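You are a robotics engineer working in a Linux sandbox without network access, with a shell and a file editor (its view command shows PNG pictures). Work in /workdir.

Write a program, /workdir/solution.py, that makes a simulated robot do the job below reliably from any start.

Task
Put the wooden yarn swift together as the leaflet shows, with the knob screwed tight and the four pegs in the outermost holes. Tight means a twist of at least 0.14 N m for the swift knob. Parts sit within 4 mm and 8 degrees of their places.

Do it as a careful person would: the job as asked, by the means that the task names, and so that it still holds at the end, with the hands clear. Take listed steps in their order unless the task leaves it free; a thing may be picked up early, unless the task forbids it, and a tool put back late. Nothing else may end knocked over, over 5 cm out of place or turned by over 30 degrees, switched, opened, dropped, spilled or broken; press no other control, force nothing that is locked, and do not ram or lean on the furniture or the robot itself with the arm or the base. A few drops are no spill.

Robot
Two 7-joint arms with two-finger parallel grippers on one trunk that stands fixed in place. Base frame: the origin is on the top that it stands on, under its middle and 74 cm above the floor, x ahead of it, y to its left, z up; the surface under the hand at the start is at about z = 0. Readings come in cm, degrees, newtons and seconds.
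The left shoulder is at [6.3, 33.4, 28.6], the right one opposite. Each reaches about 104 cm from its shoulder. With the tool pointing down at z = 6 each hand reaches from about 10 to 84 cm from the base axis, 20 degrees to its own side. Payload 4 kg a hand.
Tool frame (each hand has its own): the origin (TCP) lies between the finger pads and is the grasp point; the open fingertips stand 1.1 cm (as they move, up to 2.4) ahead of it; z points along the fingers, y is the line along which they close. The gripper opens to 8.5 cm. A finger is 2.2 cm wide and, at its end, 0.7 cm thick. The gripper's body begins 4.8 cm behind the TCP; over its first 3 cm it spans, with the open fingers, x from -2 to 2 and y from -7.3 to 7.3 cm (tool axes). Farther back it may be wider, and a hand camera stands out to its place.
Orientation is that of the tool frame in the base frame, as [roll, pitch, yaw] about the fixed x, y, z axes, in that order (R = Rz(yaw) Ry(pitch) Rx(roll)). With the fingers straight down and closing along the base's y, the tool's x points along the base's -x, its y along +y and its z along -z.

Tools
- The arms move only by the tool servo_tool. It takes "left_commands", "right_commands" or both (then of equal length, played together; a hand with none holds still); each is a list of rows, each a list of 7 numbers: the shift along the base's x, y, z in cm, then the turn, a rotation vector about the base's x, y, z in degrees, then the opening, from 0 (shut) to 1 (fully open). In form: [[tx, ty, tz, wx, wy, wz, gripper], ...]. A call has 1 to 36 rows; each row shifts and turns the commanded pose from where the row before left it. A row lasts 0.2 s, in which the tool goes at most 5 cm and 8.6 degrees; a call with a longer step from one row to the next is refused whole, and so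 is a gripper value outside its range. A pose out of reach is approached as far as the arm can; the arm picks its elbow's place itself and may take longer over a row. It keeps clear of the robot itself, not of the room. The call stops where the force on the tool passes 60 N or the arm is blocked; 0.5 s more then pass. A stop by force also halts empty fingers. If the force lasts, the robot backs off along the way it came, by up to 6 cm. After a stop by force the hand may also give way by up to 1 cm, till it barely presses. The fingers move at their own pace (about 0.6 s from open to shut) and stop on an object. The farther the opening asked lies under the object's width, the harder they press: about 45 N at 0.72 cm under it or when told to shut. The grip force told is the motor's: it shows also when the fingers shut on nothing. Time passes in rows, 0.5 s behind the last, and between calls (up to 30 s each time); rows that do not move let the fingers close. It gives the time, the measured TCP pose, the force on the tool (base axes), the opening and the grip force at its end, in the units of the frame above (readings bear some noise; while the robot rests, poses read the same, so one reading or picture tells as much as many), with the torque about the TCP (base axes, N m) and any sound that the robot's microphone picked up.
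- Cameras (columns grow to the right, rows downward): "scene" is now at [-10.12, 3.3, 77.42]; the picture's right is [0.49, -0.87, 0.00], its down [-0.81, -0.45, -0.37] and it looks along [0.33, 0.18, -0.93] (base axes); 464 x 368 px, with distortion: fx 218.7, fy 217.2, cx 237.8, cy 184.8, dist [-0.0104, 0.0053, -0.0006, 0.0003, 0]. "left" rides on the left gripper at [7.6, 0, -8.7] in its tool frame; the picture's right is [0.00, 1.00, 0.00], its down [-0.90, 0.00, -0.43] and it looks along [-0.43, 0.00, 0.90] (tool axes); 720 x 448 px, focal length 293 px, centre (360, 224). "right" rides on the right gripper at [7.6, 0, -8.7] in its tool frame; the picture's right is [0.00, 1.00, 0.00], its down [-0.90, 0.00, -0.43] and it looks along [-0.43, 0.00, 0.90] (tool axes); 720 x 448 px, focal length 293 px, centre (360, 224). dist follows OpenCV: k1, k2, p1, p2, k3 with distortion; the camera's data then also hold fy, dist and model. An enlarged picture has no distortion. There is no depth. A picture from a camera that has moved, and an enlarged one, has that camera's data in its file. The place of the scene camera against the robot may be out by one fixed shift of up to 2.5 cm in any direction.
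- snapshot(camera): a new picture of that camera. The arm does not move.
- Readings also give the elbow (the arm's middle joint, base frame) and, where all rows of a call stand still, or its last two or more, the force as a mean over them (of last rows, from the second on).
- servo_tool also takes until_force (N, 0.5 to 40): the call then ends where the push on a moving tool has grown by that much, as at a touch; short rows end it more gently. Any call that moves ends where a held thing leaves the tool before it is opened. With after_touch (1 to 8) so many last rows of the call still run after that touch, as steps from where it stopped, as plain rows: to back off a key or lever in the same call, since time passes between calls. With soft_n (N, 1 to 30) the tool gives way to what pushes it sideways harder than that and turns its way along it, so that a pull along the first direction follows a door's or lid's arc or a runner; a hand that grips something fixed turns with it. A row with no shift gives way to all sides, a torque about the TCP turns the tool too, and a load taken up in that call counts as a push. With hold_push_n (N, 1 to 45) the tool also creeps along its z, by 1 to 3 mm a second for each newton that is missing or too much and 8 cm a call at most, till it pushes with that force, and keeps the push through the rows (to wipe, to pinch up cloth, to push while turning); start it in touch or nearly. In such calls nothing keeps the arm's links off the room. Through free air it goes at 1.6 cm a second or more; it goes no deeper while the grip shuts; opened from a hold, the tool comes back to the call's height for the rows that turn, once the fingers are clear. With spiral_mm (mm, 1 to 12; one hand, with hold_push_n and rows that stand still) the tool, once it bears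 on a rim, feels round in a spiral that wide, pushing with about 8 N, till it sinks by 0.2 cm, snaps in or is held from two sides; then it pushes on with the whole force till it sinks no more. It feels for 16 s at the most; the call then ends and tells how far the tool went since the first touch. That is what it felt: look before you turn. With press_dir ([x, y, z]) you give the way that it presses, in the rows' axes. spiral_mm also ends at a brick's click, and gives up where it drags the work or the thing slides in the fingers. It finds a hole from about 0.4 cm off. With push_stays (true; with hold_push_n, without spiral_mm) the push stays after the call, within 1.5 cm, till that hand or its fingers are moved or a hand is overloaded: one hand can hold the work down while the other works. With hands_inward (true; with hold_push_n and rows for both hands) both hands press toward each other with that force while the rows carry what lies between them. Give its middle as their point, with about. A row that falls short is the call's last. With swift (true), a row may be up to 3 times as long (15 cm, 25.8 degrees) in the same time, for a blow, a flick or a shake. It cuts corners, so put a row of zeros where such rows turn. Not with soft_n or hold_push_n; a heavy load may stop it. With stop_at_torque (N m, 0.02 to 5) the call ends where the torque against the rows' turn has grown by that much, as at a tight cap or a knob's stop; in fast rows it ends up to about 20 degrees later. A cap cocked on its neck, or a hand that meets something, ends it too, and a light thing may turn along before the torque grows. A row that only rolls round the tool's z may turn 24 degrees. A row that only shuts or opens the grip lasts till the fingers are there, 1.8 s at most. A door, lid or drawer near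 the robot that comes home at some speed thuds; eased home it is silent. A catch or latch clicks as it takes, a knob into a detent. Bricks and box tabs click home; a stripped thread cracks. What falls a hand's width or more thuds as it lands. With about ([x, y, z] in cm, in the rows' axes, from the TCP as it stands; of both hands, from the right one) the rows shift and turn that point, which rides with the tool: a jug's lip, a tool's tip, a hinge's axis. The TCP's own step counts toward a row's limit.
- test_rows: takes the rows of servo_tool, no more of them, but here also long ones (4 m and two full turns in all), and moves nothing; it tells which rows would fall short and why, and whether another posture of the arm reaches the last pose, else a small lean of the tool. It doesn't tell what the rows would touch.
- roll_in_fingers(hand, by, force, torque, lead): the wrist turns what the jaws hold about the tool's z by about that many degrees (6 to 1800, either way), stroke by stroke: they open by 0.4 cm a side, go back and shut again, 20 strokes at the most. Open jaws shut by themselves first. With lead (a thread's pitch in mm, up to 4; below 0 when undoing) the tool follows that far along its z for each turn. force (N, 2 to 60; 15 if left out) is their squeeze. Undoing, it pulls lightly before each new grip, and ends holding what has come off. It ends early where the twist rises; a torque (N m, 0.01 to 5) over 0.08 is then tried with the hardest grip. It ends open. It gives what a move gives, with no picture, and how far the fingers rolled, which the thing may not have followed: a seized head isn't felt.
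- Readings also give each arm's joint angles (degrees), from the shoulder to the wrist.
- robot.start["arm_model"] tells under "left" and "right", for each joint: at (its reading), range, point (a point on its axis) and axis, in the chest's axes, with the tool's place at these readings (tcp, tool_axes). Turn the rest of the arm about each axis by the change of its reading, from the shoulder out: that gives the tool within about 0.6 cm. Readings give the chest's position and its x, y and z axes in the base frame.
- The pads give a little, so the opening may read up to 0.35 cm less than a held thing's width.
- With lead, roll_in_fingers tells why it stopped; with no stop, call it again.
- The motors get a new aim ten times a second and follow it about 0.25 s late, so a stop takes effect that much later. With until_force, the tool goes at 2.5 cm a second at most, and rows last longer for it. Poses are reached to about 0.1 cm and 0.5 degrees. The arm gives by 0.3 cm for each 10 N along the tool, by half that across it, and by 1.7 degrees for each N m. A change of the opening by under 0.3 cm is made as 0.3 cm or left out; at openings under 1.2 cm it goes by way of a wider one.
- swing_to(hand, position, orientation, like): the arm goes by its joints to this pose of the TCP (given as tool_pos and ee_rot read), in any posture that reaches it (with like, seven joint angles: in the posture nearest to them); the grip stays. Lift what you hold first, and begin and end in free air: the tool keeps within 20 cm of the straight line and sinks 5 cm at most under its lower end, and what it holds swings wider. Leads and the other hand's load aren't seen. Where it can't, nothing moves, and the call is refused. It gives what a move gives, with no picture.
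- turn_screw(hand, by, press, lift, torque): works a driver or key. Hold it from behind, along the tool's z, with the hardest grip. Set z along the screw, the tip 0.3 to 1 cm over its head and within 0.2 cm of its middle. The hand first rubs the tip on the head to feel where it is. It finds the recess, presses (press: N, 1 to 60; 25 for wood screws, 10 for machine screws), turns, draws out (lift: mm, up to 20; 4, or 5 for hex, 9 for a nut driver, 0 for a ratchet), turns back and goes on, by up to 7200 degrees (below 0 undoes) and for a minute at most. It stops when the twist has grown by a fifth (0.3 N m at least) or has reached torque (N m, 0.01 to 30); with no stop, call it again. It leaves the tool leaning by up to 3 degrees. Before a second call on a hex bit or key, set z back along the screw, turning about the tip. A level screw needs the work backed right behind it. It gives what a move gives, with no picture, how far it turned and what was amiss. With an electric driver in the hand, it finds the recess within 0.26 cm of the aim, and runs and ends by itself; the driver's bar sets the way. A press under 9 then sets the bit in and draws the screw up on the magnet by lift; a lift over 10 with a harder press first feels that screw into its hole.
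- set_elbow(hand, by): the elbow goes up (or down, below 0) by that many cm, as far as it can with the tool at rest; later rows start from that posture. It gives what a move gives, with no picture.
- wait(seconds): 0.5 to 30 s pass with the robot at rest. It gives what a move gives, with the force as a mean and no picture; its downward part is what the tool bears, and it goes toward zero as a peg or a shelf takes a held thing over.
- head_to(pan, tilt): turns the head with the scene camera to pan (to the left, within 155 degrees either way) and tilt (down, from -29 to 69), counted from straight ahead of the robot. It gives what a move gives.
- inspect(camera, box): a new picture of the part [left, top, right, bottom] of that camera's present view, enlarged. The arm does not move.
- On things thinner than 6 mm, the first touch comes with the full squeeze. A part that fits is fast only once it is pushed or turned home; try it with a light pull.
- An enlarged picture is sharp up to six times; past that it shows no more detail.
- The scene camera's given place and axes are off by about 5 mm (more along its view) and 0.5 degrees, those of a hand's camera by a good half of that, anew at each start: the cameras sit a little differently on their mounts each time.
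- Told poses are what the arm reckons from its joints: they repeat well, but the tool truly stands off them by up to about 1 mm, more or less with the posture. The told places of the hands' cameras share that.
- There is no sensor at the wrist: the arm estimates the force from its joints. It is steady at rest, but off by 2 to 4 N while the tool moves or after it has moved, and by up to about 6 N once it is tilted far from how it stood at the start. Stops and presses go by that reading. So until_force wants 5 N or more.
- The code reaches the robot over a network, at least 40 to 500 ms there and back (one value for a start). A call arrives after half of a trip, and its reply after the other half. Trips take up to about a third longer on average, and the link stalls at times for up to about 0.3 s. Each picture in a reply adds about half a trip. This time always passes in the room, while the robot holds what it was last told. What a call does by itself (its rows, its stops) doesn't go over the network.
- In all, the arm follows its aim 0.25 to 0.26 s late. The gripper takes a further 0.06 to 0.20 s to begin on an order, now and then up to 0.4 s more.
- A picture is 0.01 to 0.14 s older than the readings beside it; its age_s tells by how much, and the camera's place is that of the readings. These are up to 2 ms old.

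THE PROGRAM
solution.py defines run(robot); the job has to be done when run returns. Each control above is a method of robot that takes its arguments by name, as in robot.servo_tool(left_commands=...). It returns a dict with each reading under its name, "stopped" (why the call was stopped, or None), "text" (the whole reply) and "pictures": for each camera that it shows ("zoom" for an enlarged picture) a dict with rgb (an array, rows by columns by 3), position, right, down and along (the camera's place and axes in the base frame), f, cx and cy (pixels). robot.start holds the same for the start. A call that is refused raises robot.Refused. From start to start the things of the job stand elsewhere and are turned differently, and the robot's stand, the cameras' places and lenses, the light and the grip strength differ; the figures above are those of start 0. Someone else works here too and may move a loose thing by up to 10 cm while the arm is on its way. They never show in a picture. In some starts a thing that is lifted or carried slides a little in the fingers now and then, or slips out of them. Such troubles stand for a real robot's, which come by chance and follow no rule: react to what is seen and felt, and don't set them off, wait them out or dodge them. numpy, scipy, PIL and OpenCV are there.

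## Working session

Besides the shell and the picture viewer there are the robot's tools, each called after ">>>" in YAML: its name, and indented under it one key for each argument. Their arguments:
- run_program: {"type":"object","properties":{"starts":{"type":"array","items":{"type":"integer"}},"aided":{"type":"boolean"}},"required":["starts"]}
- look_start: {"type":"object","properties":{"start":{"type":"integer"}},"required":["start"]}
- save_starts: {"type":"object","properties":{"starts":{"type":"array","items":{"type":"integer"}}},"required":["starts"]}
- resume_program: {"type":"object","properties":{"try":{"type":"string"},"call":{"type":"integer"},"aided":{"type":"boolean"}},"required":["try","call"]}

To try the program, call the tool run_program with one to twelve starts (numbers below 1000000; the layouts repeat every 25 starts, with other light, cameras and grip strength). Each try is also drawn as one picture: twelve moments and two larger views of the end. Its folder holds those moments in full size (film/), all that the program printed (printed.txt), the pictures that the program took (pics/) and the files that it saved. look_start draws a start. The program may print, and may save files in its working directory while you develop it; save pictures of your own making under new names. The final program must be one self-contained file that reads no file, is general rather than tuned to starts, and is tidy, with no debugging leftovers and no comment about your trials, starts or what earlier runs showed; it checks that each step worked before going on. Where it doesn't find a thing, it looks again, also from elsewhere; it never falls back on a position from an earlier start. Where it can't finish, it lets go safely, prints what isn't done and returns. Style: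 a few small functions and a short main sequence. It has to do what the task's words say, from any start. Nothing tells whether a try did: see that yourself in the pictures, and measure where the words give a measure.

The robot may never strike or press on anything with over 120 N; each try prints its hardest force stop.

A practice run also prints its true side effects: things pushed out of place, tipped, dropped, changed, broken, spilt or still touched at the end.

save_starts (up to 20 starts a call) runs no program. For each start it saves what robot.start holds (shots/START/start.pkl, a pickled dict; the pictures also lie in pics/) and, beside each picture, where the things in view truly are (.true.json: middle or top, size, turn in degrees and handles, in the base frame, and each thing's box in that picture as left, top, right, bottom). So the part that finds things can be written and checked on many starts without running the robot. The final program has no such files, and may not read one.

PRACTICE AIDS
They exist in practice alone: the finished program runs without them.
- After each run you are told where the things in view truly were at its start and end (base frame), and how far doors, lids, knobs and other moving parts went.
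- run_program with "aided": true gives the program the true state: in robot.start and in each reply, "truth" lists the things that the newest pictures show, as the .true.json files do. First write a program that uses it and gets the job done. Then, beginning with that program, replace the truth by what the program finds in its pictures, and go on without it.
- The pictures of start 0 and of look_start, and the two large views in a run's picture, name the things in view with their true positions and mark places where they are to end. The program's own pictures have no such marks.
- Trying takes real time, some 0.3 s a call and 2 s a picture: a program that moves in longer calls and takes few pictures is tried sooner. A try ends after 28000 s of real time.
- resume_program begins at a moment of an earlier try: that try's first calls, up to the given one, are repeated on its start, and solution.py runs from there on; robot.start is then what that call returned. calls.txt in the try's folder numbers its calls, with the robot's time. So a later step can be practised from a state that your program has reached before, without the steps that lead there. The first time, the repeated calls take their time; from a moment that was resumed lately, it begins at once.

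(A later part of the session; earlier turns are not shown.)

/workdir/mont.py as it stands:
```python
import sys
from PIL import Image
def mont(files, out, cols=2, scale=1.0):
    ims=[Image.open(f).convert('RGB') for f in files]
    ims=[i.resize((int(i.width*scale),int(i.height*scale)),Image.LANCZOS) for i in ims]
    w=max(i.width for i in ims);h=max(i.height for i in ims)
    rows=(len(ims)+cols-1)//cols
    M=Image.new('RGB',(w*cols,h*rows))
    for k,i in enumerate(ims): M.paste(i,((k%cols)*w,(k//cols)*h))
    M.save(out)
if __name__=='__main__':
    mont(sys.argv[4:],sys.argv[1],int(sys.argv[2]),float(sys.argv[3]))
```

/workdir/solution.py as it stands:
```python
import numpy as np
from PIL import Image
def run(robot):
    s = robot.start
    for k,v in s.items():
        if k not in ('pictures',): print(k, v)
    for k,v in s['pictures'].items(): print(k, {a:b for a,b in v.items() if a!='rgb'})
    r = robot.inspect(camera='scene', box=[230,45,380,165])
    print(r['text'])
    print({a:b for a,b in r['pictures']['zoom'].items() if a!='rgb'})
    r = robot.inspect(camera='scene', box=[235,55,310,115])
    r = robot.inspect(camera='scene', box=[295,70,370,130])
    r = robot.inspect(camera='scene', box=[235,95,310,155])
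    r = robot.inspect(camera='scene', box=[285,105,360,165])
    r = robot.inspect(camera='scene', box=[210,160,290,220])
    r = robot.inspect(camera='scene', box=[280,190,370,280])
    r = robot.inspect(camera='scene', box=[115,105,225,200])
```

View /tmp/a.png

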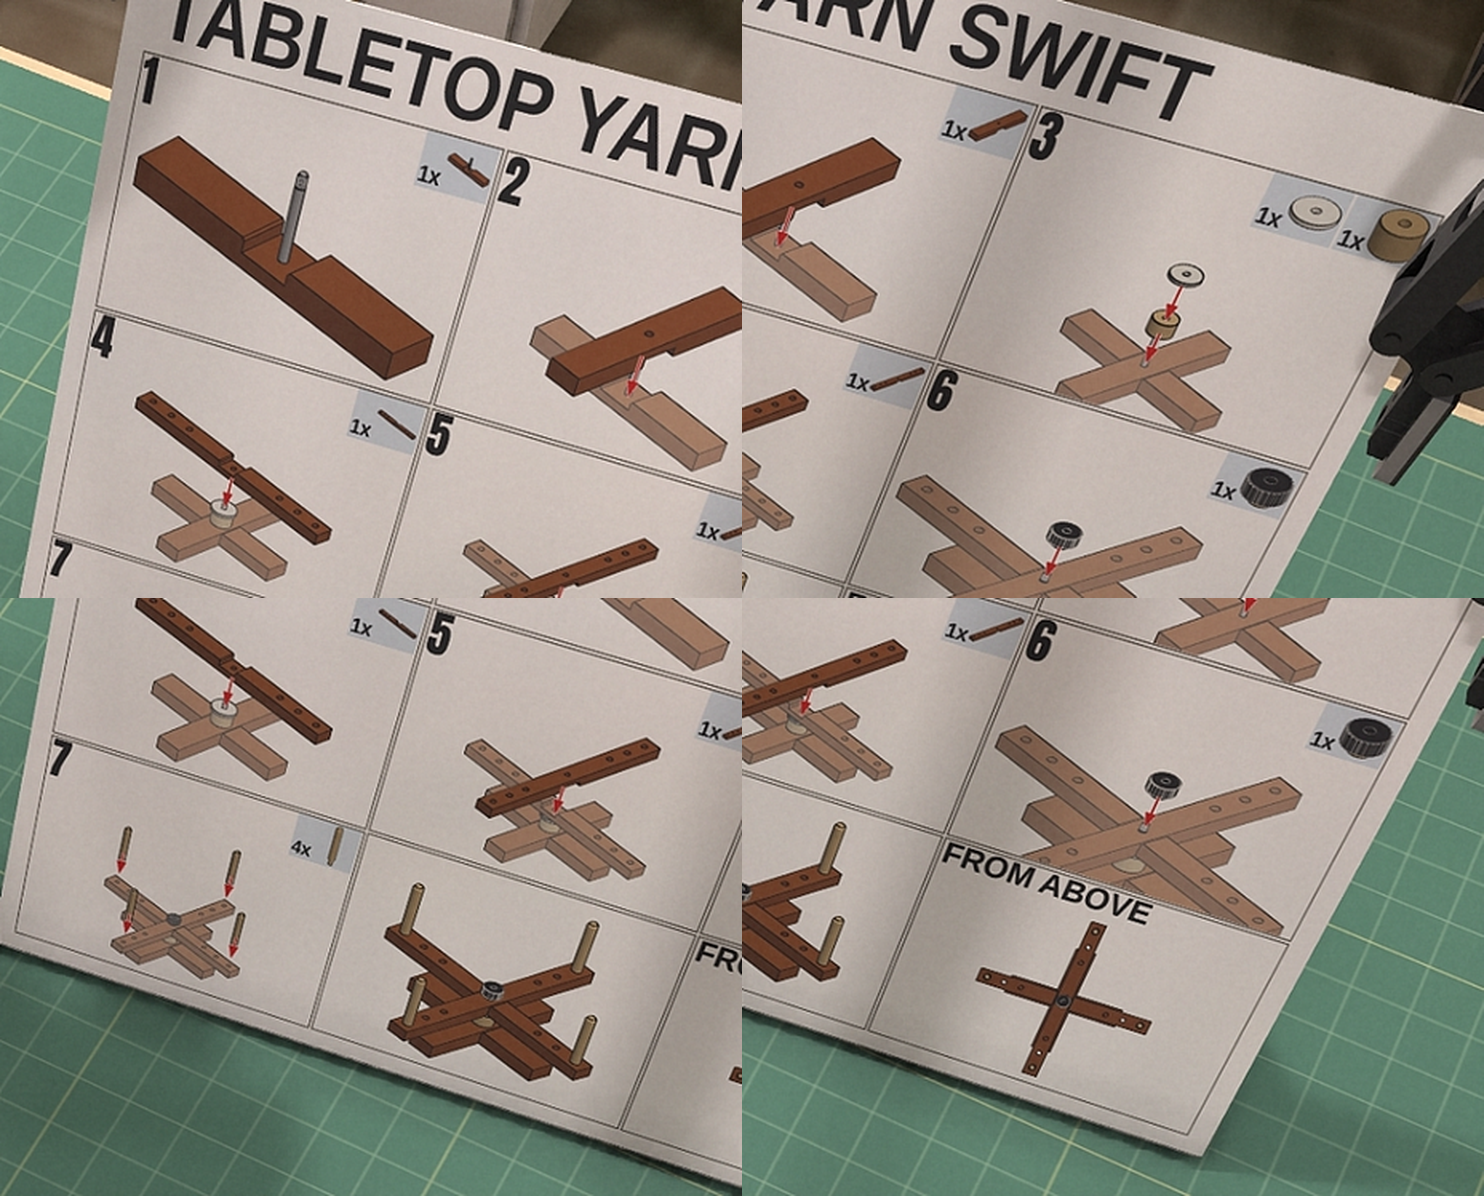

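View /tmp/b.png

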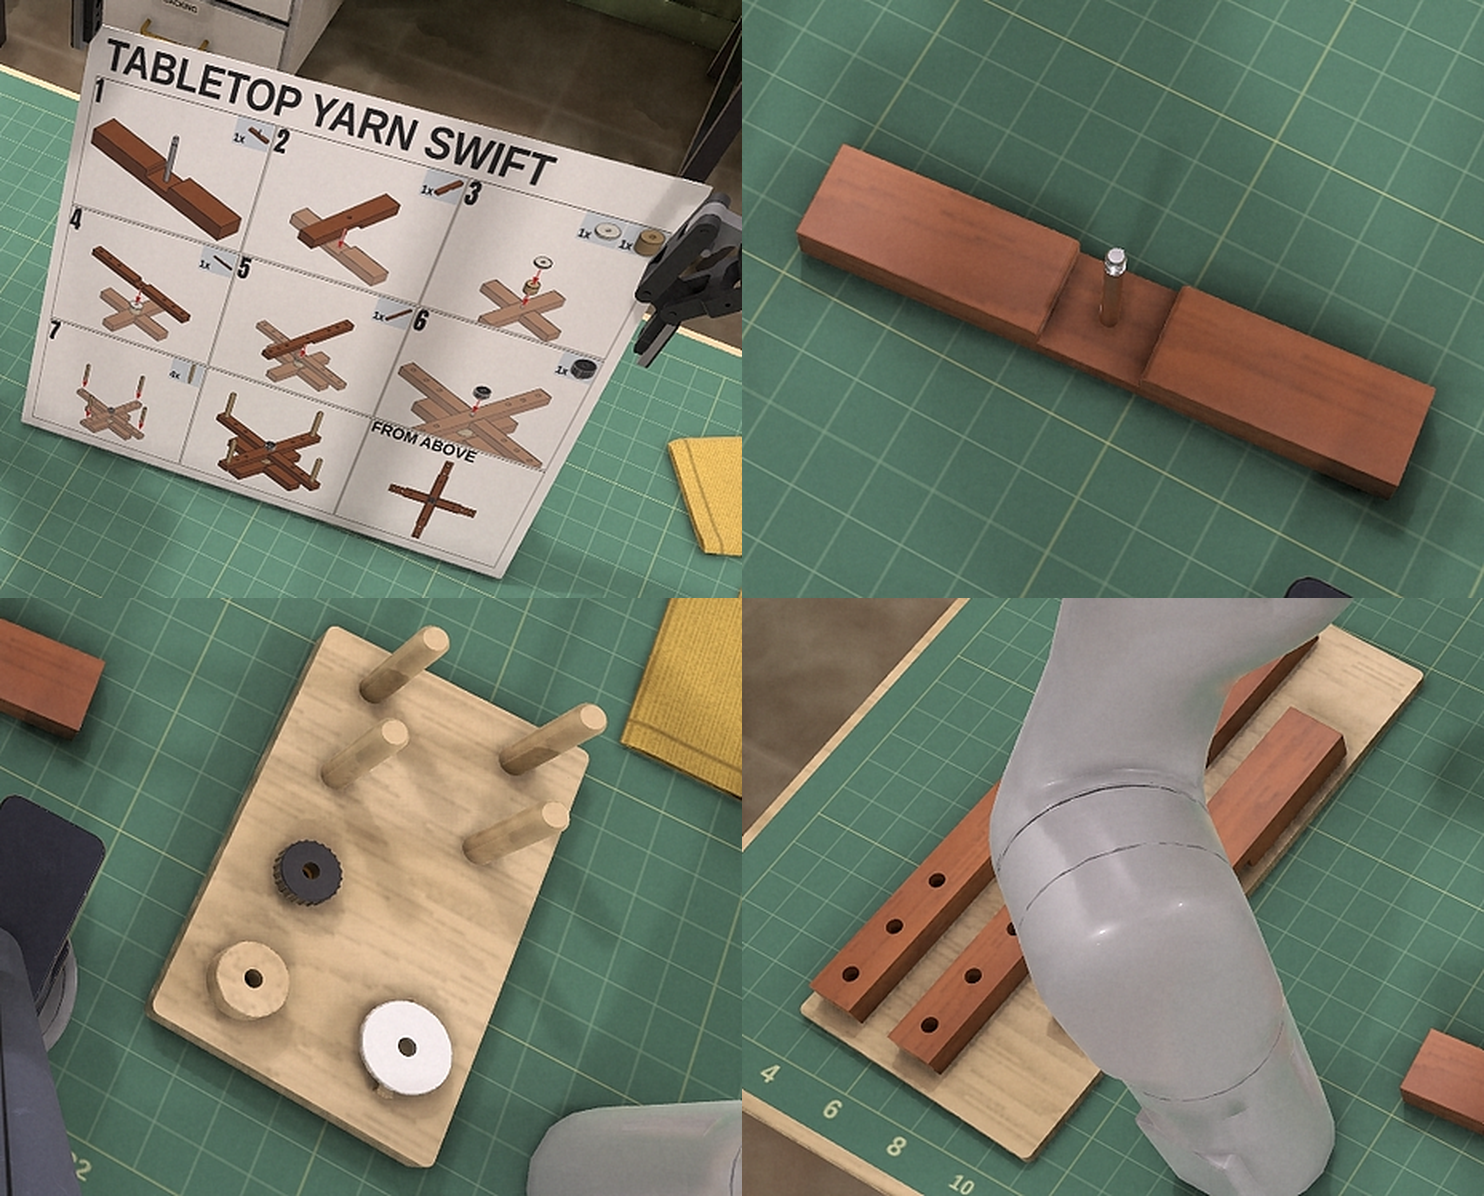

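```bash
cd /workdir; python3 mont.py /tmp/a.png 4 1 shots/{1,2,3,4,5,6,7,8,9,10,11,12}/pics/000_scene.png
cat > /tmp/t.py <<'EOF'
import json,pickle,glob,os
for s in range(13):
    st=pickle.load(open(f'shots/{s}/start.pkl','rb'))
    print('---',s,st['left_tool_pos'],st['right_tool_pos'],st['chest position'],st['head pan, tilt'],st['pictures']['scene']['position'],st['pictures']['scene']['f'],st['pictures']['left']['f'],st['pictures']['left']['rgb'].shape)
    seen={}
    for c in ('scene','left','right'):
        f=f'shots/{s}/pics/000_{c}.true.json'
        if not os.path.exists(f): continue
        for t in json.load(open(f))['things']:
            seen[(t['name'],tuple(t.get('centre',[])))]=t
    for t in seen.values():
        print('   ',t['name'],t.get('centre'),t.get('size'),t.get('yaw'),t.get('tilt'))
EOF
python3 /tmp/t.py
```

```text
--- 0 [49.37, 38.58, 28.78] [44.47, -11.84, 26.37] [-0.01, -0.02, 28.58] [29.2, 68.1] [-10.12   3.3   77.42] 218.7 292.7 (448, 720, 3)
    swift foot [15.5, 13.8, 3.9] [26.0, 4.4, 7.8] -85.0 0
    cross foot [19.3, 45.9, 1.9] [26.0, 4.4, 2.2] -3.0 180
    swift arm [19.7, 52.9, 1.7] [40.0, 3.4, 1.8] -3.0 0
    swift arm [20.1, 59.5, 1.7] [40.0, 3.4, 1.8] -3.0 180
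    wooden collar [6.4, -12.1, 3.2] [3.6, 3.6, 2.2] -91.0 0
    nylon washer [7.2, -20.2, 3.2] [4.4, 4.4, 0.5] -91.0 0
    yarn peg [18.9, -12.4, 5.6] [1.6, 1.6, 10.1] -91.0 0
    yarn peg [24.4, -12.5, 5.6] [1.6, 1.6, 10.1] -91.0 0
    yarn peg [18.7, -20.4, 5.6] [1.6, 1.6, 10.1] -91.0 0
    yarn peg [24.2, -20.5, 5.6] [1.6, 1.6, 10.1] -91.0 0
    swift knob [12.9, -12.8, 3.0] [3.1, 3.1, 1.8] -91.0 0
    yarn swift leaflet [50.2, 13.5, 13.3] [42.0, 19.3, 26.5] -83.0 0
    peg rack board [14.8, -16.3, 1.5] [15.0, 24.0, 2.9] -91.0 0
    yellow t-shirt [52.1, -42.2, -0.1] None None None
    long parts board [19.7, 52.5, 0.4] [19.0, 43.0, 0.8] -93.0 0
--- 1 [32.38, 72.09, 27.13] [37.4, -4.0, 31.83] [0.01, -0.0, 28.57] [19.6, 63.4] [-8.89  2.53 78.  ] 202.2 292.7 (448, 720, 3)
--- 2 [46.04, 28.85, 31.0] [45.08, -8.98, 30.08] [-0.01, -0.0, 28.58] [28.5, 66.3] [-9.8   3.37 77.63] 226.9 292.7 (448, 720, 3)
    swift foot [17.0, 16.9, 3.9] [26.0, 4.4, 7.8] -84.0 0
    cross foot [19.3, 46.3, 1.9] [26.0, 4.4, 2.2] -4.0 180
    swift arm [19.8, 53.3, 1.7] [40.0, 3.4, 1.8] -4.0 0
    swift arm [20.2, 59.9, 1.7] [40.0, 3.4, 1.8] -4.0 180
    wooden collar [7.6, -12.9, 3.2] [3.6, 3.6, 2.2] -87.0 0
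    nylon washer [9.0, -20.8, 3.2] [4.4, 4.4, 0.5] -87.0 0
    yarn peg [20.1, -12.3, 5.6] [1.6, 1.6, 10.1] -87.0 0
    yarn peg [25.6, -12.1, 5.6] [1.6, 1.6, 10.1] -87.0 0
    yarn peg [20.5, -20.3, 5.6] [1.6, 1.6, 10.1] -87.0 0
    yarn peg [26.0, -20.1, 5.6] [1.6, 1.6, 10.1] -87.0 0
    swift knob [14.2, -13.1, 3.0] [3.1, 3.1, 1.8] -87.0 0
    yarn swift leaflet [51.9, 18.3, 13.3] [42.0, 19.3, 26.5] -85.0 0
    peg rack board [16.3, -16.5, 1.5] [15.0, 24.0, 2.9] -87.0 0
--- 3 [38.79, 24.69, 31.04] [36.65, -8.57, 35.63] [0.01, 0.01, 28.57] [24.4, 61.8] [-8.89  3.22 78.21] 219.9 292.7 (448, 720, 3)
    swift foot [16.0, 13.0, 3.9] [26.0, 4.4, 7.8] -92.0 0
    cross foot [21.2, 45.7, 1.9] [26.0, 4.4, 2.2] 11.0 180
    swift arm [19.9, 52.6, 1.7] [40.0, 3.4, 1.8] 11.0 0
    swift arm [18.7, 59.1, 1.7] [40.0, 3.4, 1.8] 11.0 180
    wooden collar [6.3, -13.9, 3.2] [3.6, 3.6, 2.2] -86.0 0
    nylon washer [7.9, -21.8, 3.2] [4.4, 4.4, 0.5] -86.0 0
    yarn peg [18.8, -12.9, 5.6] [1.6, 1.6, 10.1] -86.0 0
    yarn peg [24.3, -12.5, 5.6] [1.6, 1.6, 10.1] -86.0 0
    yarn peg [19.4, -20.9, 5.6] [1.6, 1.6, 10.1] -86.0 0
    yarn peg [24.9, -20.5, 5.6] [1.6, 1.6, 10.1] -86.0 0
    swift knob [12.8, -13.9, 3.0] [3.1, 3.1, 1.8] -86.0 0
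    yarn swift leaflet [52.6, 15.0, 13.3] [42.0, 19.3, 26.5] -85.0 0
    peg rack board [15.1, -17.2, 1.5] [15.0, 24.0, 2.9] -86.0 0
--- 4 [47.64, 38.38, 30.98] [36.89, -7.26, 33.56] [0.0, 0.01, 28.57] [28.2, 68.8] [-10.16   3.13  77.33] 218.9 292.7 (448, 720, 3)
    swift foot [15.6, 14.3, 3.9] [26.0, 4.4, 7.8] -82.0 0
    cross foot [18.1, 44.8, 1.9] [26.0, 4.4, 2.2] 5.0 180
    swift arm [17.4, 51.7, 1.7] [40.0, 3.4, 1.8] 5.0 0
    swift arm [16.8, 58.3, 1.7] [40.0, 3.4, 1.8] 5.0 180
    wooden collar [8.6, -10.6, 3.2] [3.6, 3.6, 2.2] -87.0 0
    nylon washer [10.0, -18.5, 3.2] [4.4, 4.4, 0.5] -87.0 0
    yarn peg [21.1, -9.9, 5.6] [1.6, 1.6, 10.1] -87.0 0
    yarn peg [26.6, -9.6, 5.6] [1.6, 1.6, 10.1] -87.0 0
    yarn peg [21.5, -17.9, 5.6] [1.6, 1.6, 10.1] -87.0 0
    yarn peg [27.0, -17.6, 5.6] [1.6, 1.6, 10.1] -87.0 0
    swift knob [15.1, -10.7, 3.0] [3.1, 3.1, 1.8] -87.0 0
    yarn swift leaflet [49.5, 15.7, 13.3] [42.0, 19.3, 26.5] -95.0 0
    peg rack board [17.3, -14.1, 1.5] [15.0, 24.0, 2.9] -87.0 0
    long parts board [17.5, 51.3, 0.4] [19.0, 43.0, 0.8] -85.0 0
--- 5 [45.23, 30.19, 26.07] [37.39, -3.66, 30.71] [-0.01, -0.01, 28.59] [18.4, 68.8] [-9.71  2.1  77.33] 185.1 292.7 (448, 720, 3)
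    swift foot [16.9, 14.0, 3.9] [26.0, 4.4, 7.8] -73.0 0
    cross foot [19.4, 46.1, 1.9] [26.0, 4.4, 2.2] -3.0 180
    swift arm [19.8, 53.1, 1.7] [40.0, 3.4, 1.8] -3.0 0
    swift arm [20.2, 59.6, 1.7] [40.0, 3.4, 1.8] -3.0 180
    wooden collar [5.8, -13.1, 3.2] [3.6, 3.6, 2.2] -82.0 0
    nylon washer [7.9, -20.8, 3.2] [4.4, 4.4, 0.5] -82.0 0
    yarn peg [18.1, -11.2, 5.6] [1.6, 1.6, 10.1] -82.0 0
    yarn peg [23.6, -10.4, 5.6] [1.6, 1.6, 10.1] -82.0 0
    yarn peg [19.3, -19.2, 5.6] [1.6, 1.6, 10.1] -82.0 0
    yarn peg [24.7, -18.4, 5.6] [1.6, 1.6, 10.1] -82.0 0
    swift knob [12.3, -12.6, 3.0] [3.1, 3.1, 1.8] -82.0 0
    yarn swift leaflet [50.1, 17.7, 13.3] [42.0, 19.3, 26.5] -88.0 0
    peg rack board [14.7, -15.8, 1.5] [15.0, 24.0, 2.9] -82.0 0
    long parts board [19.7, 52.7, 0.4] [19.0, 43.0, 0.8] -93.0 0
--- 6 [46.59, 39.56, 30.41] [36.63, -8.83, 34.89] [-0.03, 0.0, 28.59] [23.5, 66.4] [-9.54  2.8  77.61] 244.4 292.7 (448, 720, 3)
    swift foot [16.3, 18.5, 3.9] [26.0, 4.4, 7.8] -91.0 0
    cross foot [18.5, 44.5, 1.9] [26.0, 4.4, 2.2] 5.0 180
    swift arm [17.8, 51.5, 1.7] [40.0, 3.4, 1.8] 5.0 0
    swift arm [17.2, 58.1, 1.7] [40.0, 3.4, 1.8] 5.0 180
    wooden collar [7.9, -11.8, 3.2] [3.6, 3.6, 2.2] -95.0 0
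    nylon washer [8.3, -19.8, 3.2] [4.4, 4.4, 0.5] -95.0 0
    yarn peg [20.4, -12.8, 5.6] [1.6, 1.6, 10.1] -95.0 0
    yarn peg [25.9, -13.3, 5.6] [1.6, 1.6, 10.1] -95.0 0
    yarn peg [19.7, -20.8, 5.6] [1.6, 1.6, 10.1] -95.0 0
    yarn peg [25.2, -21.2, 5.6] [1.6, 1.6, 10.1] -95.0 0
    swift knob [14.4, -12.8, 3.0] [3.1, 3.1, 1.8] -95.0 0
    yarn swift leaflet [53.2, 14.4, 13.3] [42.0, 19.3, 26.5] -94.0 0
    peg rack board [16.1, -16.5, 1.5] [15.0, 24.0, 2.9] -95.0 0
    long parts board [17.9, 51.1, 0.4] [19.0, 43.0, 0.8] -85.0 0
--- 7 [50.2, 40.12, 30.22] [45.03, -9.31, 28.22] [0.0, -0.01, 28.58] [16.2, 65.2] [-9.05  2.03 77.77] 185.1 292.7 (448, 720, 3)
    swift foot [16.7, 15.1, 3.9] [26.0, 4.4, 7.8] -80.0 0
    cross foot [19.2, 42.0, 1.9] [26.0, 4.4, 2.2] -1.0 180
    swift arm [19.3, 49.0, 1.7] [40.0, 3.4, 1.8] -1.0 0
    swift arm [19.4, 55.6, 1.7] [40.0, 3.4, 1.8] -1.0 180
    wooden collar [6.5, -10.2, 3.2] [3.6, 3.6, 2.2] -94.0 0
    nylon washer [6.9, -18.3, 3.2] [4.4, 4.4, 0.5] -94.0 0
    yarn peg [19.0, -11.1, 5.6] [1.6, 1.6, 10.1] -94.0 0
    yarn peg [24.4, -11.5, 5.6] [1.6, 1.6, 10.1] -94.0 0
    yarn peg [18.4, -19.1, 5.6] [1.6, 1.6, 10.1] -94.0 0
    yarn peg [23.9, -19.4, 5.6] [1.6, 1.6, 10.1] -94.0 0
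    swift knob [12.9, -11.2, 3.0] [3.1, 3.1, 1.8] -94.0 0
    yarn swift leaflet [48.9, 13.4, 13.3] [42.0, 19.3, 26.5] -106.0 0
    peg rack board [14.7, -14.8, 1.5] [15.0, 24.0, 2.9] -94.0 0
    long parts board [19.3, 48.6, 0.4] [19.0, 43.0, 0.8] -91.0 0
    yellow t-shirt [52.1, -42.2, -0.1] None None None
--- 8 [47.14, 27.05, 25.7] [45.3, -8.14, 27.93] [0.01, -0.01, 28.59] [28.6, 61.4] [-9.09  3.77 78.26] 186.3 292.7 (448, 720, 3)
    swift foot [16.4, 13.1, 3.9] [26.0, 4.4, 7.8] -94.0 0
    cross foot [19.9, 46.3, 1.9] [26.0, 4.4, 2.2] 1.0 180
    swift arm [19.7, 53.3, 1.7] [40.0, 3.4, 1.8] 1.0 0
    swift arm [19.6, 59.9, 1.7] [40.0, 3.4, 1.8] 1.0 180
    wooden collar [6.1, -14.6, 3.2] [3.6, 3.6, 2.2] -80.0 0
    nylon washer [8.5, -22.3, 3.2] [4.4, 4.4, 0.5] -80.0 0
    yarn peg [18.4, -12.4, 5.6] [1.6, 1.6, 10.1] -80.0 0
    yarn peg [23.8, -11.5, 5.6] [1.6, 1.6, 10.1] -80.0 0
    yarn peg [19.8, -20.3, 5.6] [1.6, 1.6, 10.1] -80.0 0
    yarn peg [25.2, -19.3, 5.6] [1.6, 1.6, 10.1] -80.0 0
    swift knob [12.6, -13.9, 3.0] [3.1, 3.1, 1.8] -80.0 0
    yarn swift leaflet [51.4, 18.9, 13.3] [42.0, 19.3, 26.5] -81.0 0
    peg rack board [15.2, -17.0, 1.5] [15.0, 24.0, 2.9] -80.0 0
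    yellow t-shirt [52.1, -42.2, -0.1] None None None
--- 9 [23.59, 62.65, 32.8] [37.5, -2.88, 26.77] [0.01, 0.0, 28.6] [30.5, 64.0] [-9.59  3.79 77.92] 235.4 292.7 (448, 720, 3)
    swift foot [15.9, 17.9, 3.9] [26.0, 4.4, 7.8] -93.0 0
    cross foot [19.6, 43.4, 1.9] [26.0, 4.4, 2.2] 2.0 180
    swift arm [19.3, 50.4, 1.7] [40.0, 3.4, 1.8] 2.0 0
    swift arm [19.1, 57.0, 1.7] [40.0, 3.4, 1.8] 2.0 180
    wooden collar [9.0, -9.6, 3.2] [3.6, 3.6, 2.2] -95.0 0
    nylon washer [9.3, -17.7, 3.2] [4.4, 4.4, 0.5] -95.0 0
    yarn peg [21.5, -10.7, 5.6] [1.6, 1.6, 10.1] -95.0 0
    yarn peg [26.9, -11.2, 5.6] [1.6, 1.6, 10.1] -95.0 0
    yarn peg [20.8, -18.7, 5.6] [1.6, 1.6, 10.1] -95.0 0
    yarn peg [26.2, -19.1, 5.6] [1.6, 1.6, 10.1] -95.0 0
    swift knob [15.4, -10.7, 3.0] [3.1, 3.1, 1.8] -95.0 0
    yarn swift leaflet [53.6, 13.4, 13.3] [42.0, 19.3, 26.5] -79.0 0
    peg rack board [17.1, -14.3, 1.5] [15.0, 24.0, 2.9] -95.0 0
    long parts board [19.4, 50.0, 0.4] [19.0, 43.0, 0.8] -88.0 0
--- 10 [43.18, 40.86, 33.07] [45.08, -8.9, 30.78] [0.0, 0.01, 28.56] [27.8, 68.4] [-10.09   3.12  77.37] 241.1 292.7 (448, 720, 3)
    swift foot [15.4, 16.2, 3.9] [26.0, 4.4, 7.8] -86.0 0
    cross foot [18.7, 43.9, 1.9] [26.0, 4.4, 2.2] 1.0 180
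    swift arm [18.7, 50.9, 1.7] [40.0, 3.4, 1.8] 1.0 0
    swift arm [18.6, 57.5, 1.7] [40.0, 3.4, 1.8] 1.0 180
    wooden collar [7.5, -10.9, 3.2] [3.6, 3.6, 2.2] -91.0 0
    nylon washer [8.3, -18.9, 3.2] [4.4, 4.4, 0.5] -91.0 0
    yarn peg [20.0, -11.1, 5.6] [1.6, 1.6, 10.1] -91.0 0
    yarn peg [25.5, -11.2, 5.6] [1.6, 1.6, 10.1] -91.0 0
    yarn peg [19.8, -19.1, 5.6] [1.6, 1.6, 10.1] -91.0 0
    yarn peg [25.3, -19.2, 5.6] [1.6, 1.6, 10.1] -91.0 0
    swift knob [14.0, -11.5, 3.0] [3.1, 3.1, 1.8] -91.0 0
    yarn swift leaflet [48.6, 16.8, 13.3] [42.0, 19.3, 26.5] -85.0 0
    long parts board [18.7, 50.5, 0.4] [19.0, 43.0, 0.8] -89.0 0
    peg rack board [15.9, -15.1, 1.5] [15.0, 24.0, 2.9] -91.0 0
--- 11 [24.42, 62.17, 35.68] [45.08, -9.1, 29.4] [0.0, 0.01, 28.58] [31.6, 65.7] [-9.9   3.75 77.7 ] 200.0 292.7 (448, 720, 3)
    swift foot [16.5, 17.3, 3.9] [26.0, 4.4, 7.8] -88.0 0
    cross foot [18.6, 45.0, 1.9] [26.0, 4.4, 2.2] -1.0 180
    swift arm [18.8, 52.0, 1.7] [40.0, 3.4, 1.8] -1.0 0
    swift arm [18.9, 58.6, 1.7] [40.0, 3.4, 1.8] -1.0 180
    wooden collar [7.8, -12.2, 3.2] [3.6, 3.6, 2.2] -85.0 0
    nylon washer [9.5, -20.1, 3.2] [4.4, 4.4, 0.5] -85.0 0
    yarn peg [20.3, -11.1, 5.6] [1.6, 1.6, 10.1] -85.0 0
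    yarn peg [25.8, -10.6, 5.6] [1.6, 1.6, 10.1] -85.0 0
    yarn peg [21.0, -19.0, 5.6] [1.6, 1.6, 10.1] -85.0 0
    yarn peg [26.5, -18.5, 5.6] [1.6, 1.6, 10.1] -85.0 0
    swift knob [14.4, -12.1, 3.0] [3.1, 3.1, 1.8] -85.0 0
    yarn swift leaflet [52.1, 16.3, 13.3] [42.0, 19.3, 26.5] -80.0 0
    long parts board [18.8, 51.6, 0.4] [19.0, 43.0, 0.8] -91.0 0
    peg rack board [16.7, -15.4, 1.5] [15.0, 24.0, 2.9] -85.0 0
    yellow t-shirt [52.1, -42.2, -0.1] None None None
--- 12 [47.93, 42.62, 25.67] [37.3, -4.87, 34.34] [0.01, -0.01, 28.57] [25.8, 64.7] [-9.4   3.19 77.83] 204.2 292.7 (448, 720, 3)
    swift foot [16.3, 14.7, 3.9] [26.0, 4.4, 7.8] -92.0 0
    cross foot [19.2, 44.0, 1.9] [26.0, 4.4, 2.2] 2.0 180
    swift arm [18.9, 51.0, 1.7] [40.0, 3.4, 1.8] 2.0 0
    swift arm [18.7, 57.6, 1.7] [40.0, 3.4, 1.8] 2.0 180
    wooden collar [10.3, -8.3, 3.2] [3.6, 3.6, 2.2] -103.0 0
    nylon washer [9.5, -16.3, 3.2] [4.4, 4.4, 0.5] -103.0 0
    yarn peg [22.5, -11.1, 5.6] [1.6, 1.6, 10.1] -103.0 0
    yarn peg [27.8, -12.3, 5.6] [1.6, 1.6, 10.1] -103.0 0
    yarn peg [20.7, -18.9, 5.6] [1.6, 1.6, 10.1] -103.0 0
    yarn peg [26.0, -20.1, 5.6] [1.6, 1.6, 10.1] -103.0 0
    swift knob [16.5, -10.2, 3.0] [3.1, 3.1, 1.8] -103.0 0
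    yarn swift leaflet [52.7, 13.7, 13.3] [42.0, 19.3, 26.5] -77.0 0
    long parts board [19.0, 50.6, 0.4] [19.0, 43.0, 0.8] -88.0 0
    peg rack board [17.7, -14.1, 1.5] [15.0, 24.0, 2.9] -103.0 0
```

View /tmp/a.png

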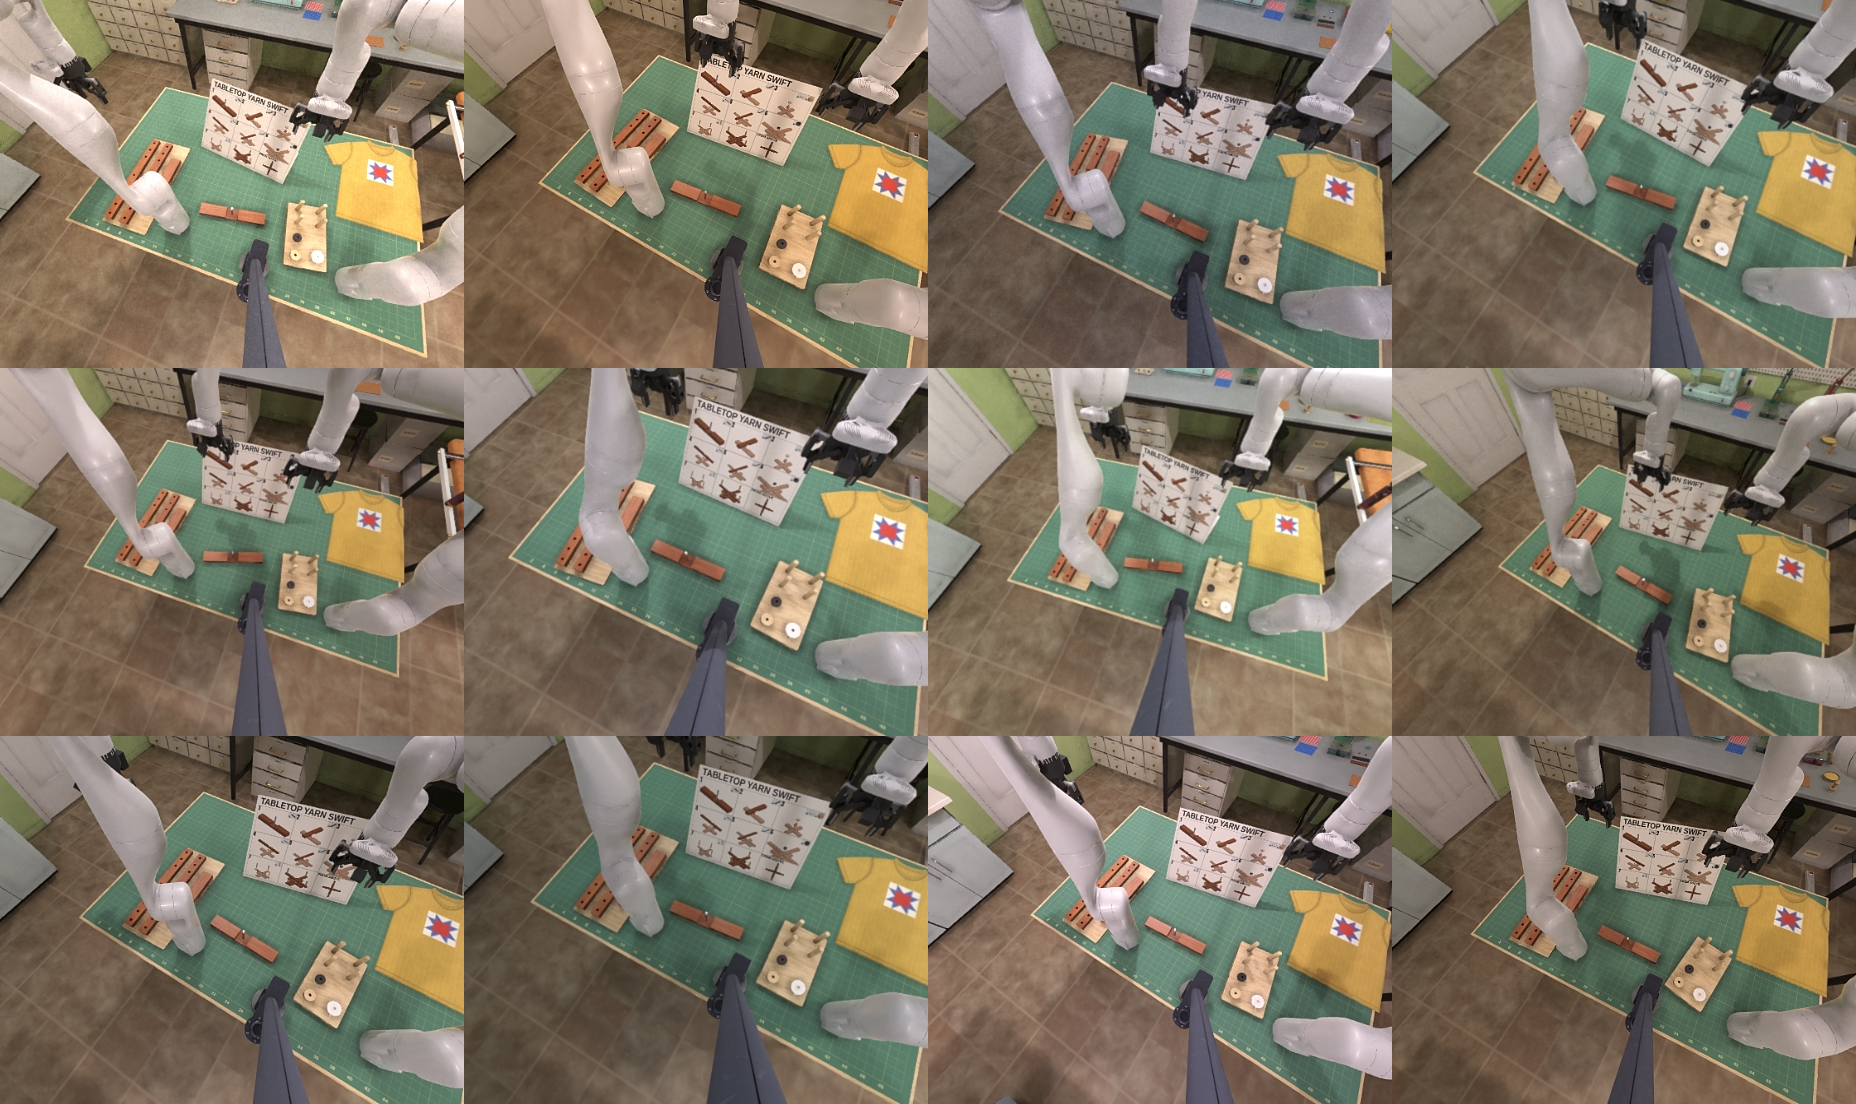

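```bash
cd /workdir; cat > lib0.py <<'EOF'
import numpy as np
import cv2
from scipy.spatial.transform import Rotation as Rot

def attitude(heading, lean):
    return Rot.from_euler('yz', [lean, heading], degrees=True).as_matrix() @ np.diag([-1., 1., -1.])

class Hand:
    def __init__(s, robot, side, shared):
        s.robot, s.side, s.shared = robot, side, shared
        s.open = 1.0
    def get(s, k): return np.array(s.shared['r'][s.side+'_'+k], float)
    @property
    def pos(s): return s.get('tool_pos')
    @property
    def R(s): return Rot.from_euler('xyz', s.get('ee_rot'), degrees=True).as_matrix()
    def note(s, r):
        if s.side+'_tool_pos' in r: s.shared['r'] = r
        return r
    def rows(s, pos, R=None, step=4.0, turn=8.0, n=None):
        d = np.array(pos, float) - s.pos
        w = np.zeros(3) if R is None else Rot.from_matrix(R @ s.R.T).as_rotvec(degrees=True)
        n = n or int(max(1, np.ceil(np.linalg.norm(d)/step), np.ceil(np.linalg.norm(w)/turn)))
        return [[*map(float, d/n), *map(float, w/n), s.open]]*n
    def play(s, rows, **kw):
        for i in range(0, len(rows), 36):
            r = s.note(s.robot.servo_tool(**{s.side+'_commands': rows[i:i+36]}, **kw))
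            if r['stopped']: 
                print('STOP', r['stopped']); break
        return r
    def move(s, pos, R=None, step=4.0, **kw):
        return s.play(s.rows(pos, R, step), **kw)
    def test(s, pos, R):
        return s.robot.test_rows(**{s.side+'_commands': s.rows(pos, R, n=1)})['text']
    def grip(s, width):
        s.open = float(np.clip(width/8.5, 0, 1))
        return s.play([[0,0,0,0,0,0,s.open]])
    def show(s, tag=''):
        print(tag, s.side, s.pos, s.get('ee_rot'), 'F', s.get('wrist_force'), 'T', s.get('ft_torque'), 'w', s.get('width'), 'q', s.get('joint angles'), 'el', s.get('elbow'))
EOF
cat > exp.py <<'EOF'
def run(robot):
    sh={'r':robot.start}
    L,Rr=Hand(robot,'left',sh),Hand(robot,'right',sh)
    r=L.move(L.pos+[0,0,6]); print(r['text']); print(r.keys(), r['pictures'].keys()); L.show()
    Rr.move(Rr.pos+[0,0,6]); Rr.move([35,-40,30],attitude(0,0)); Rr.show()
    L.move([30,50,28],attitude(0,25.5)); L.show()
    robot.snapshot(camera='left')
    for p,h,l in [([19.3,45.9,3],0,0),([24.3,45.9,3],0,0),([24.3,45.9,3],0,20),([24.3,42,3],0,20),([24.3,59,3],0,20)]:
        print(p,h,l,L.test(p,attitude(h,l)))
    L.move([24,50,14],attitude(0,25.5)); L.show()
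    robot.snapshot(camera='left')
    L.move([30,45,22],attitude(0,25.5)); L.show()
    L.move([30,15,22],attitude(0,25.5)); L.show()
    L.move([20,14,13],attitude(0,25.5)); L.show()
    robot.snapshot(camera='left')
    robot.inspect(camera='left',box=[280,170,440,270])
    for p,h,l in [([15.5,13.8,9],0,0),([20,14,3],0,20),([16,9,7],-90,20),([16,32,12],0,35),([-2,14,14],0,0),([-2,14,14],-90,25),([-2,14,14],180,25)]:
        print(p,h,l,L.test(p,attitude(h,l)))
    L.move([20,-10,22],attitude(0,25.5)); L.show()
    L.move([15,-15,16],attitude(0,25.5)); L.show()
    robot.snapshot(camera='left')
    robot.snapshot(camera='scene')
    for p,h,l in [([6.4,-12,4],0,0),([6.4,-12,4],0,25),([7.2,-20,5],0,0),([7.2,-20,5],0,25),([7.2,-20,5],45,25),([7.2,-20,5],-45,25),([7.2,-22,5],90,0)]:
        print(p,h,l,L.test(p,attitude(h,l)))
    L.move([28,10,22],attitude(0,25.5)); L.move([30,40,25],attitude(0,25.5))
    Rr.move([28,-8,22],attitude(0,0)); Rr.show()
    for p,h,l in [([12.9,-12.8,5],0,0),([12.9,-12.8,5],45,10),([7.2,-20,5],60,25),([15.5,13.8,9],0,0),([16,32,14],0,0),([-2,14,14],0,0),([-2,14,14],90,0),([18.7,-20.4,10],0,0)]:
        print(p,h,l,Rr.test(p,attitude(h,l)))
    robot.snapshot(camera='right')
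EOF
cat lib0.py exp.py > solution.py
```

```text
(no output)
```

>>> run_program:
  starts: [0]

```text
start 0: the program ran to its end; ended at 32 s after 47 calls; force stops 0; side effects: none; picture: runs/003_start0/film.png
truly, at the start (base frame, cm): swift foot middle [15.5, 13.8, 3.9], turned -85.0 degrees; cross foot middle [19.3, 45.9, 1.9], turned -3.0 degrees; swift arm middle [19.7, 52.9, 1.7], turned -3.0 degrees; swift arm middle [20.1, 59.5, 1.7], turned -3.0 degrees; wooden collar middle [6.4, -12.1, 3.2], turned -91.0 degrees; nylon washer middle [7.2, -20.2, 3.2], turned -91.0 degrees; yarn peg middle [18.9, -12.4, 5.6], turned -91.0 degrees; yarn peg middle [24.4, -12.5, 5.6], turned -91.0 degrees; yarn peg middle [18.7, -20.4, 5.6], turned -91.0 degrees; yarn peg middle [24.2, -20.5, 5.6], turned -91.0 degrees; swift knob middle [12.9, -12.8, 3.0], turned -91.0 degrees; yarn swift leaflet middle [50.2, 13.5, 13.3], turned -83.0 degrees; peg rack board middle [14.8, -16.3, 1.5], turned -91.0 degrees; yellow t-shirt middle [52.1, -42.2, -0.1], its own corners (two of the hem, then the upper outer ends) [[28.9, -25.9, 0.2], [28.9, -59.2, 0.2], [63.3, -60.4, -8.7], [63.6, -17.3, 0.3]], the middle of its top edge [72.4, -42.5, 0.2], 100% lying open; long parts board middle [19.7, 52.5, 0.4], turned -93.0 degrees
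truly, at the end (base frame, cm): swift foot middle [7.9, 9.8, 3.9], turned -85.0 degrees; cross foot middle [19.3, 45.9, 1.9], turned -3.0 degrees; swift arm middle [19.7, 52.9, 1.7], turned -3.0 degrees; swift arm middle [20.1, 59.5, 1.7], turned -3.0 degrees; wooden collar middle [6.4, -12.1, 3.2], turned -91.0 degrees; nylon washer middle [7.2, -20.2, 3.2], turned -91.0 degrees; yarn peg middle [18.9, -12.4, 5.6], turned -91.0 degrees; yarn peg middle [24.4, -12.5, 5.6], turned -91.0 degrees; yarn peg middle [18.7, -20.4, 5.6], turned -91.0 degrees; yarn peg middle [24.2, -20.5, 5.6], turned -91.0 degrees; swift knob middle [12.9, -12.8, 3.0], turned -91.0 degrees; peg rack board middle [14.8, -16.3, 1.5], turned -91.0 degrees; long parts board middle [19.7, 52.5, 0.4], turned -93.0 degrees; yarn swift leaflet middle [50.2, 13.5, 13.3], turned -83.0 degrees
 arm reaches the last pose)
[6.4, -12, 4] 0 25 left hand would fall short: row 1 (row 1: joint 6, 7 at its end (1 is at the shoulder); short by 20.1 cm and 0.0 degrees; another posture of the arm reaches the last pose)
[7.2, -20, 5] 0 0 left hand would fall short: row 1 (row 1: joint 6, 7 at its end (1 is at the shoulder); short by 24.5 cm and 24.0 degrees; another posture of the arm reaches the last pose)
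[7.2, -20, 5] 0 25 left hand would fall short: row 1 (row 1: joint 6, 7 at its end (1 is at the shoulder); short by 24.6 cm and 1.0 degrees; another posture of the arm reaches the last pose)
[7.2, -20, 5] 45 25 left hand would fall short: row 1 (row 1: joint 6, 7 at its end (1 is at the shoulder); short by 25.3 cm and 45.0 degrees; another posture of the arm reaches the last pose)
[7.2, -20, 5] -45 25 left hand would fall short: row 1 (row 1: the arm would meet the robot's body; short by 16.2 cm and 28.0 degrees; no clear posture reaches the last pose from here; it does with the tool turned by [-10.0, 10.0, 6.0] degrees about the base axes)
[7.2, -22, 5] 90 0 left hand would fall short: row 1 (row 1: joint 6, 7 at its end (1 is at the shoulder); short by 26.8 cm and 92.0 degrees; no clear posture reaches the last pose from here; it does with the tool turned by [-21.0, -21.0, 0.0] degrees about the base axes)
 right [28.02 -8.11 21.97] [180.    0.  179.9] F [2.4 1.7 0.7] T [-0.39  0.4  -0.03] w 8.53 q [ -3.4  21.7 -67.2 112.2  22.9  61.1 106.1] el [ 20.91 -34.79  67.89]
[12.9, -12.8, 5] 0 0 right hand would fall short: row 1 (row 1: joint 4 at its end (1 is at the shoulder); short by 1.6 cm and 0.0 degrees; no clear posture reaches the last pose from here; it does with the tool turned by [-15.0, 0.0, 0.0] degrees about the base axes)
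[12.9, -12.8, 5] 45 10 every row is in reach
[7.2, -20, 5] 60 25 every row is in reach
[15.5, 13.8, 9] 0 0 every row is in reach
[16, 32, 14] 0 0 right hand would fall short: row 1 (row 1: the arm would meet the other arm; short by 18.1 cm and 0.0 degrees; no clear posture reaches the last pose from here; it does with the tool turned by [21.0, 21.0, 0.0] degrees about the base axes)
[-2, 14, 14] 0 0 every row is in reach
[-2, 14, 14] 90 0 every row is in reach
[18.7, -20.4, 10] 0 0 right hand would fall short: row 1 (row 1: joint 4 at its end (1 is at the shoulder); short by 1.7 cm and 0.0 degrees; no clear posture reaches the last pose from here; it does with the tool turned by [-15.0, 0.0, 0.0] degrees about the base axes)
```

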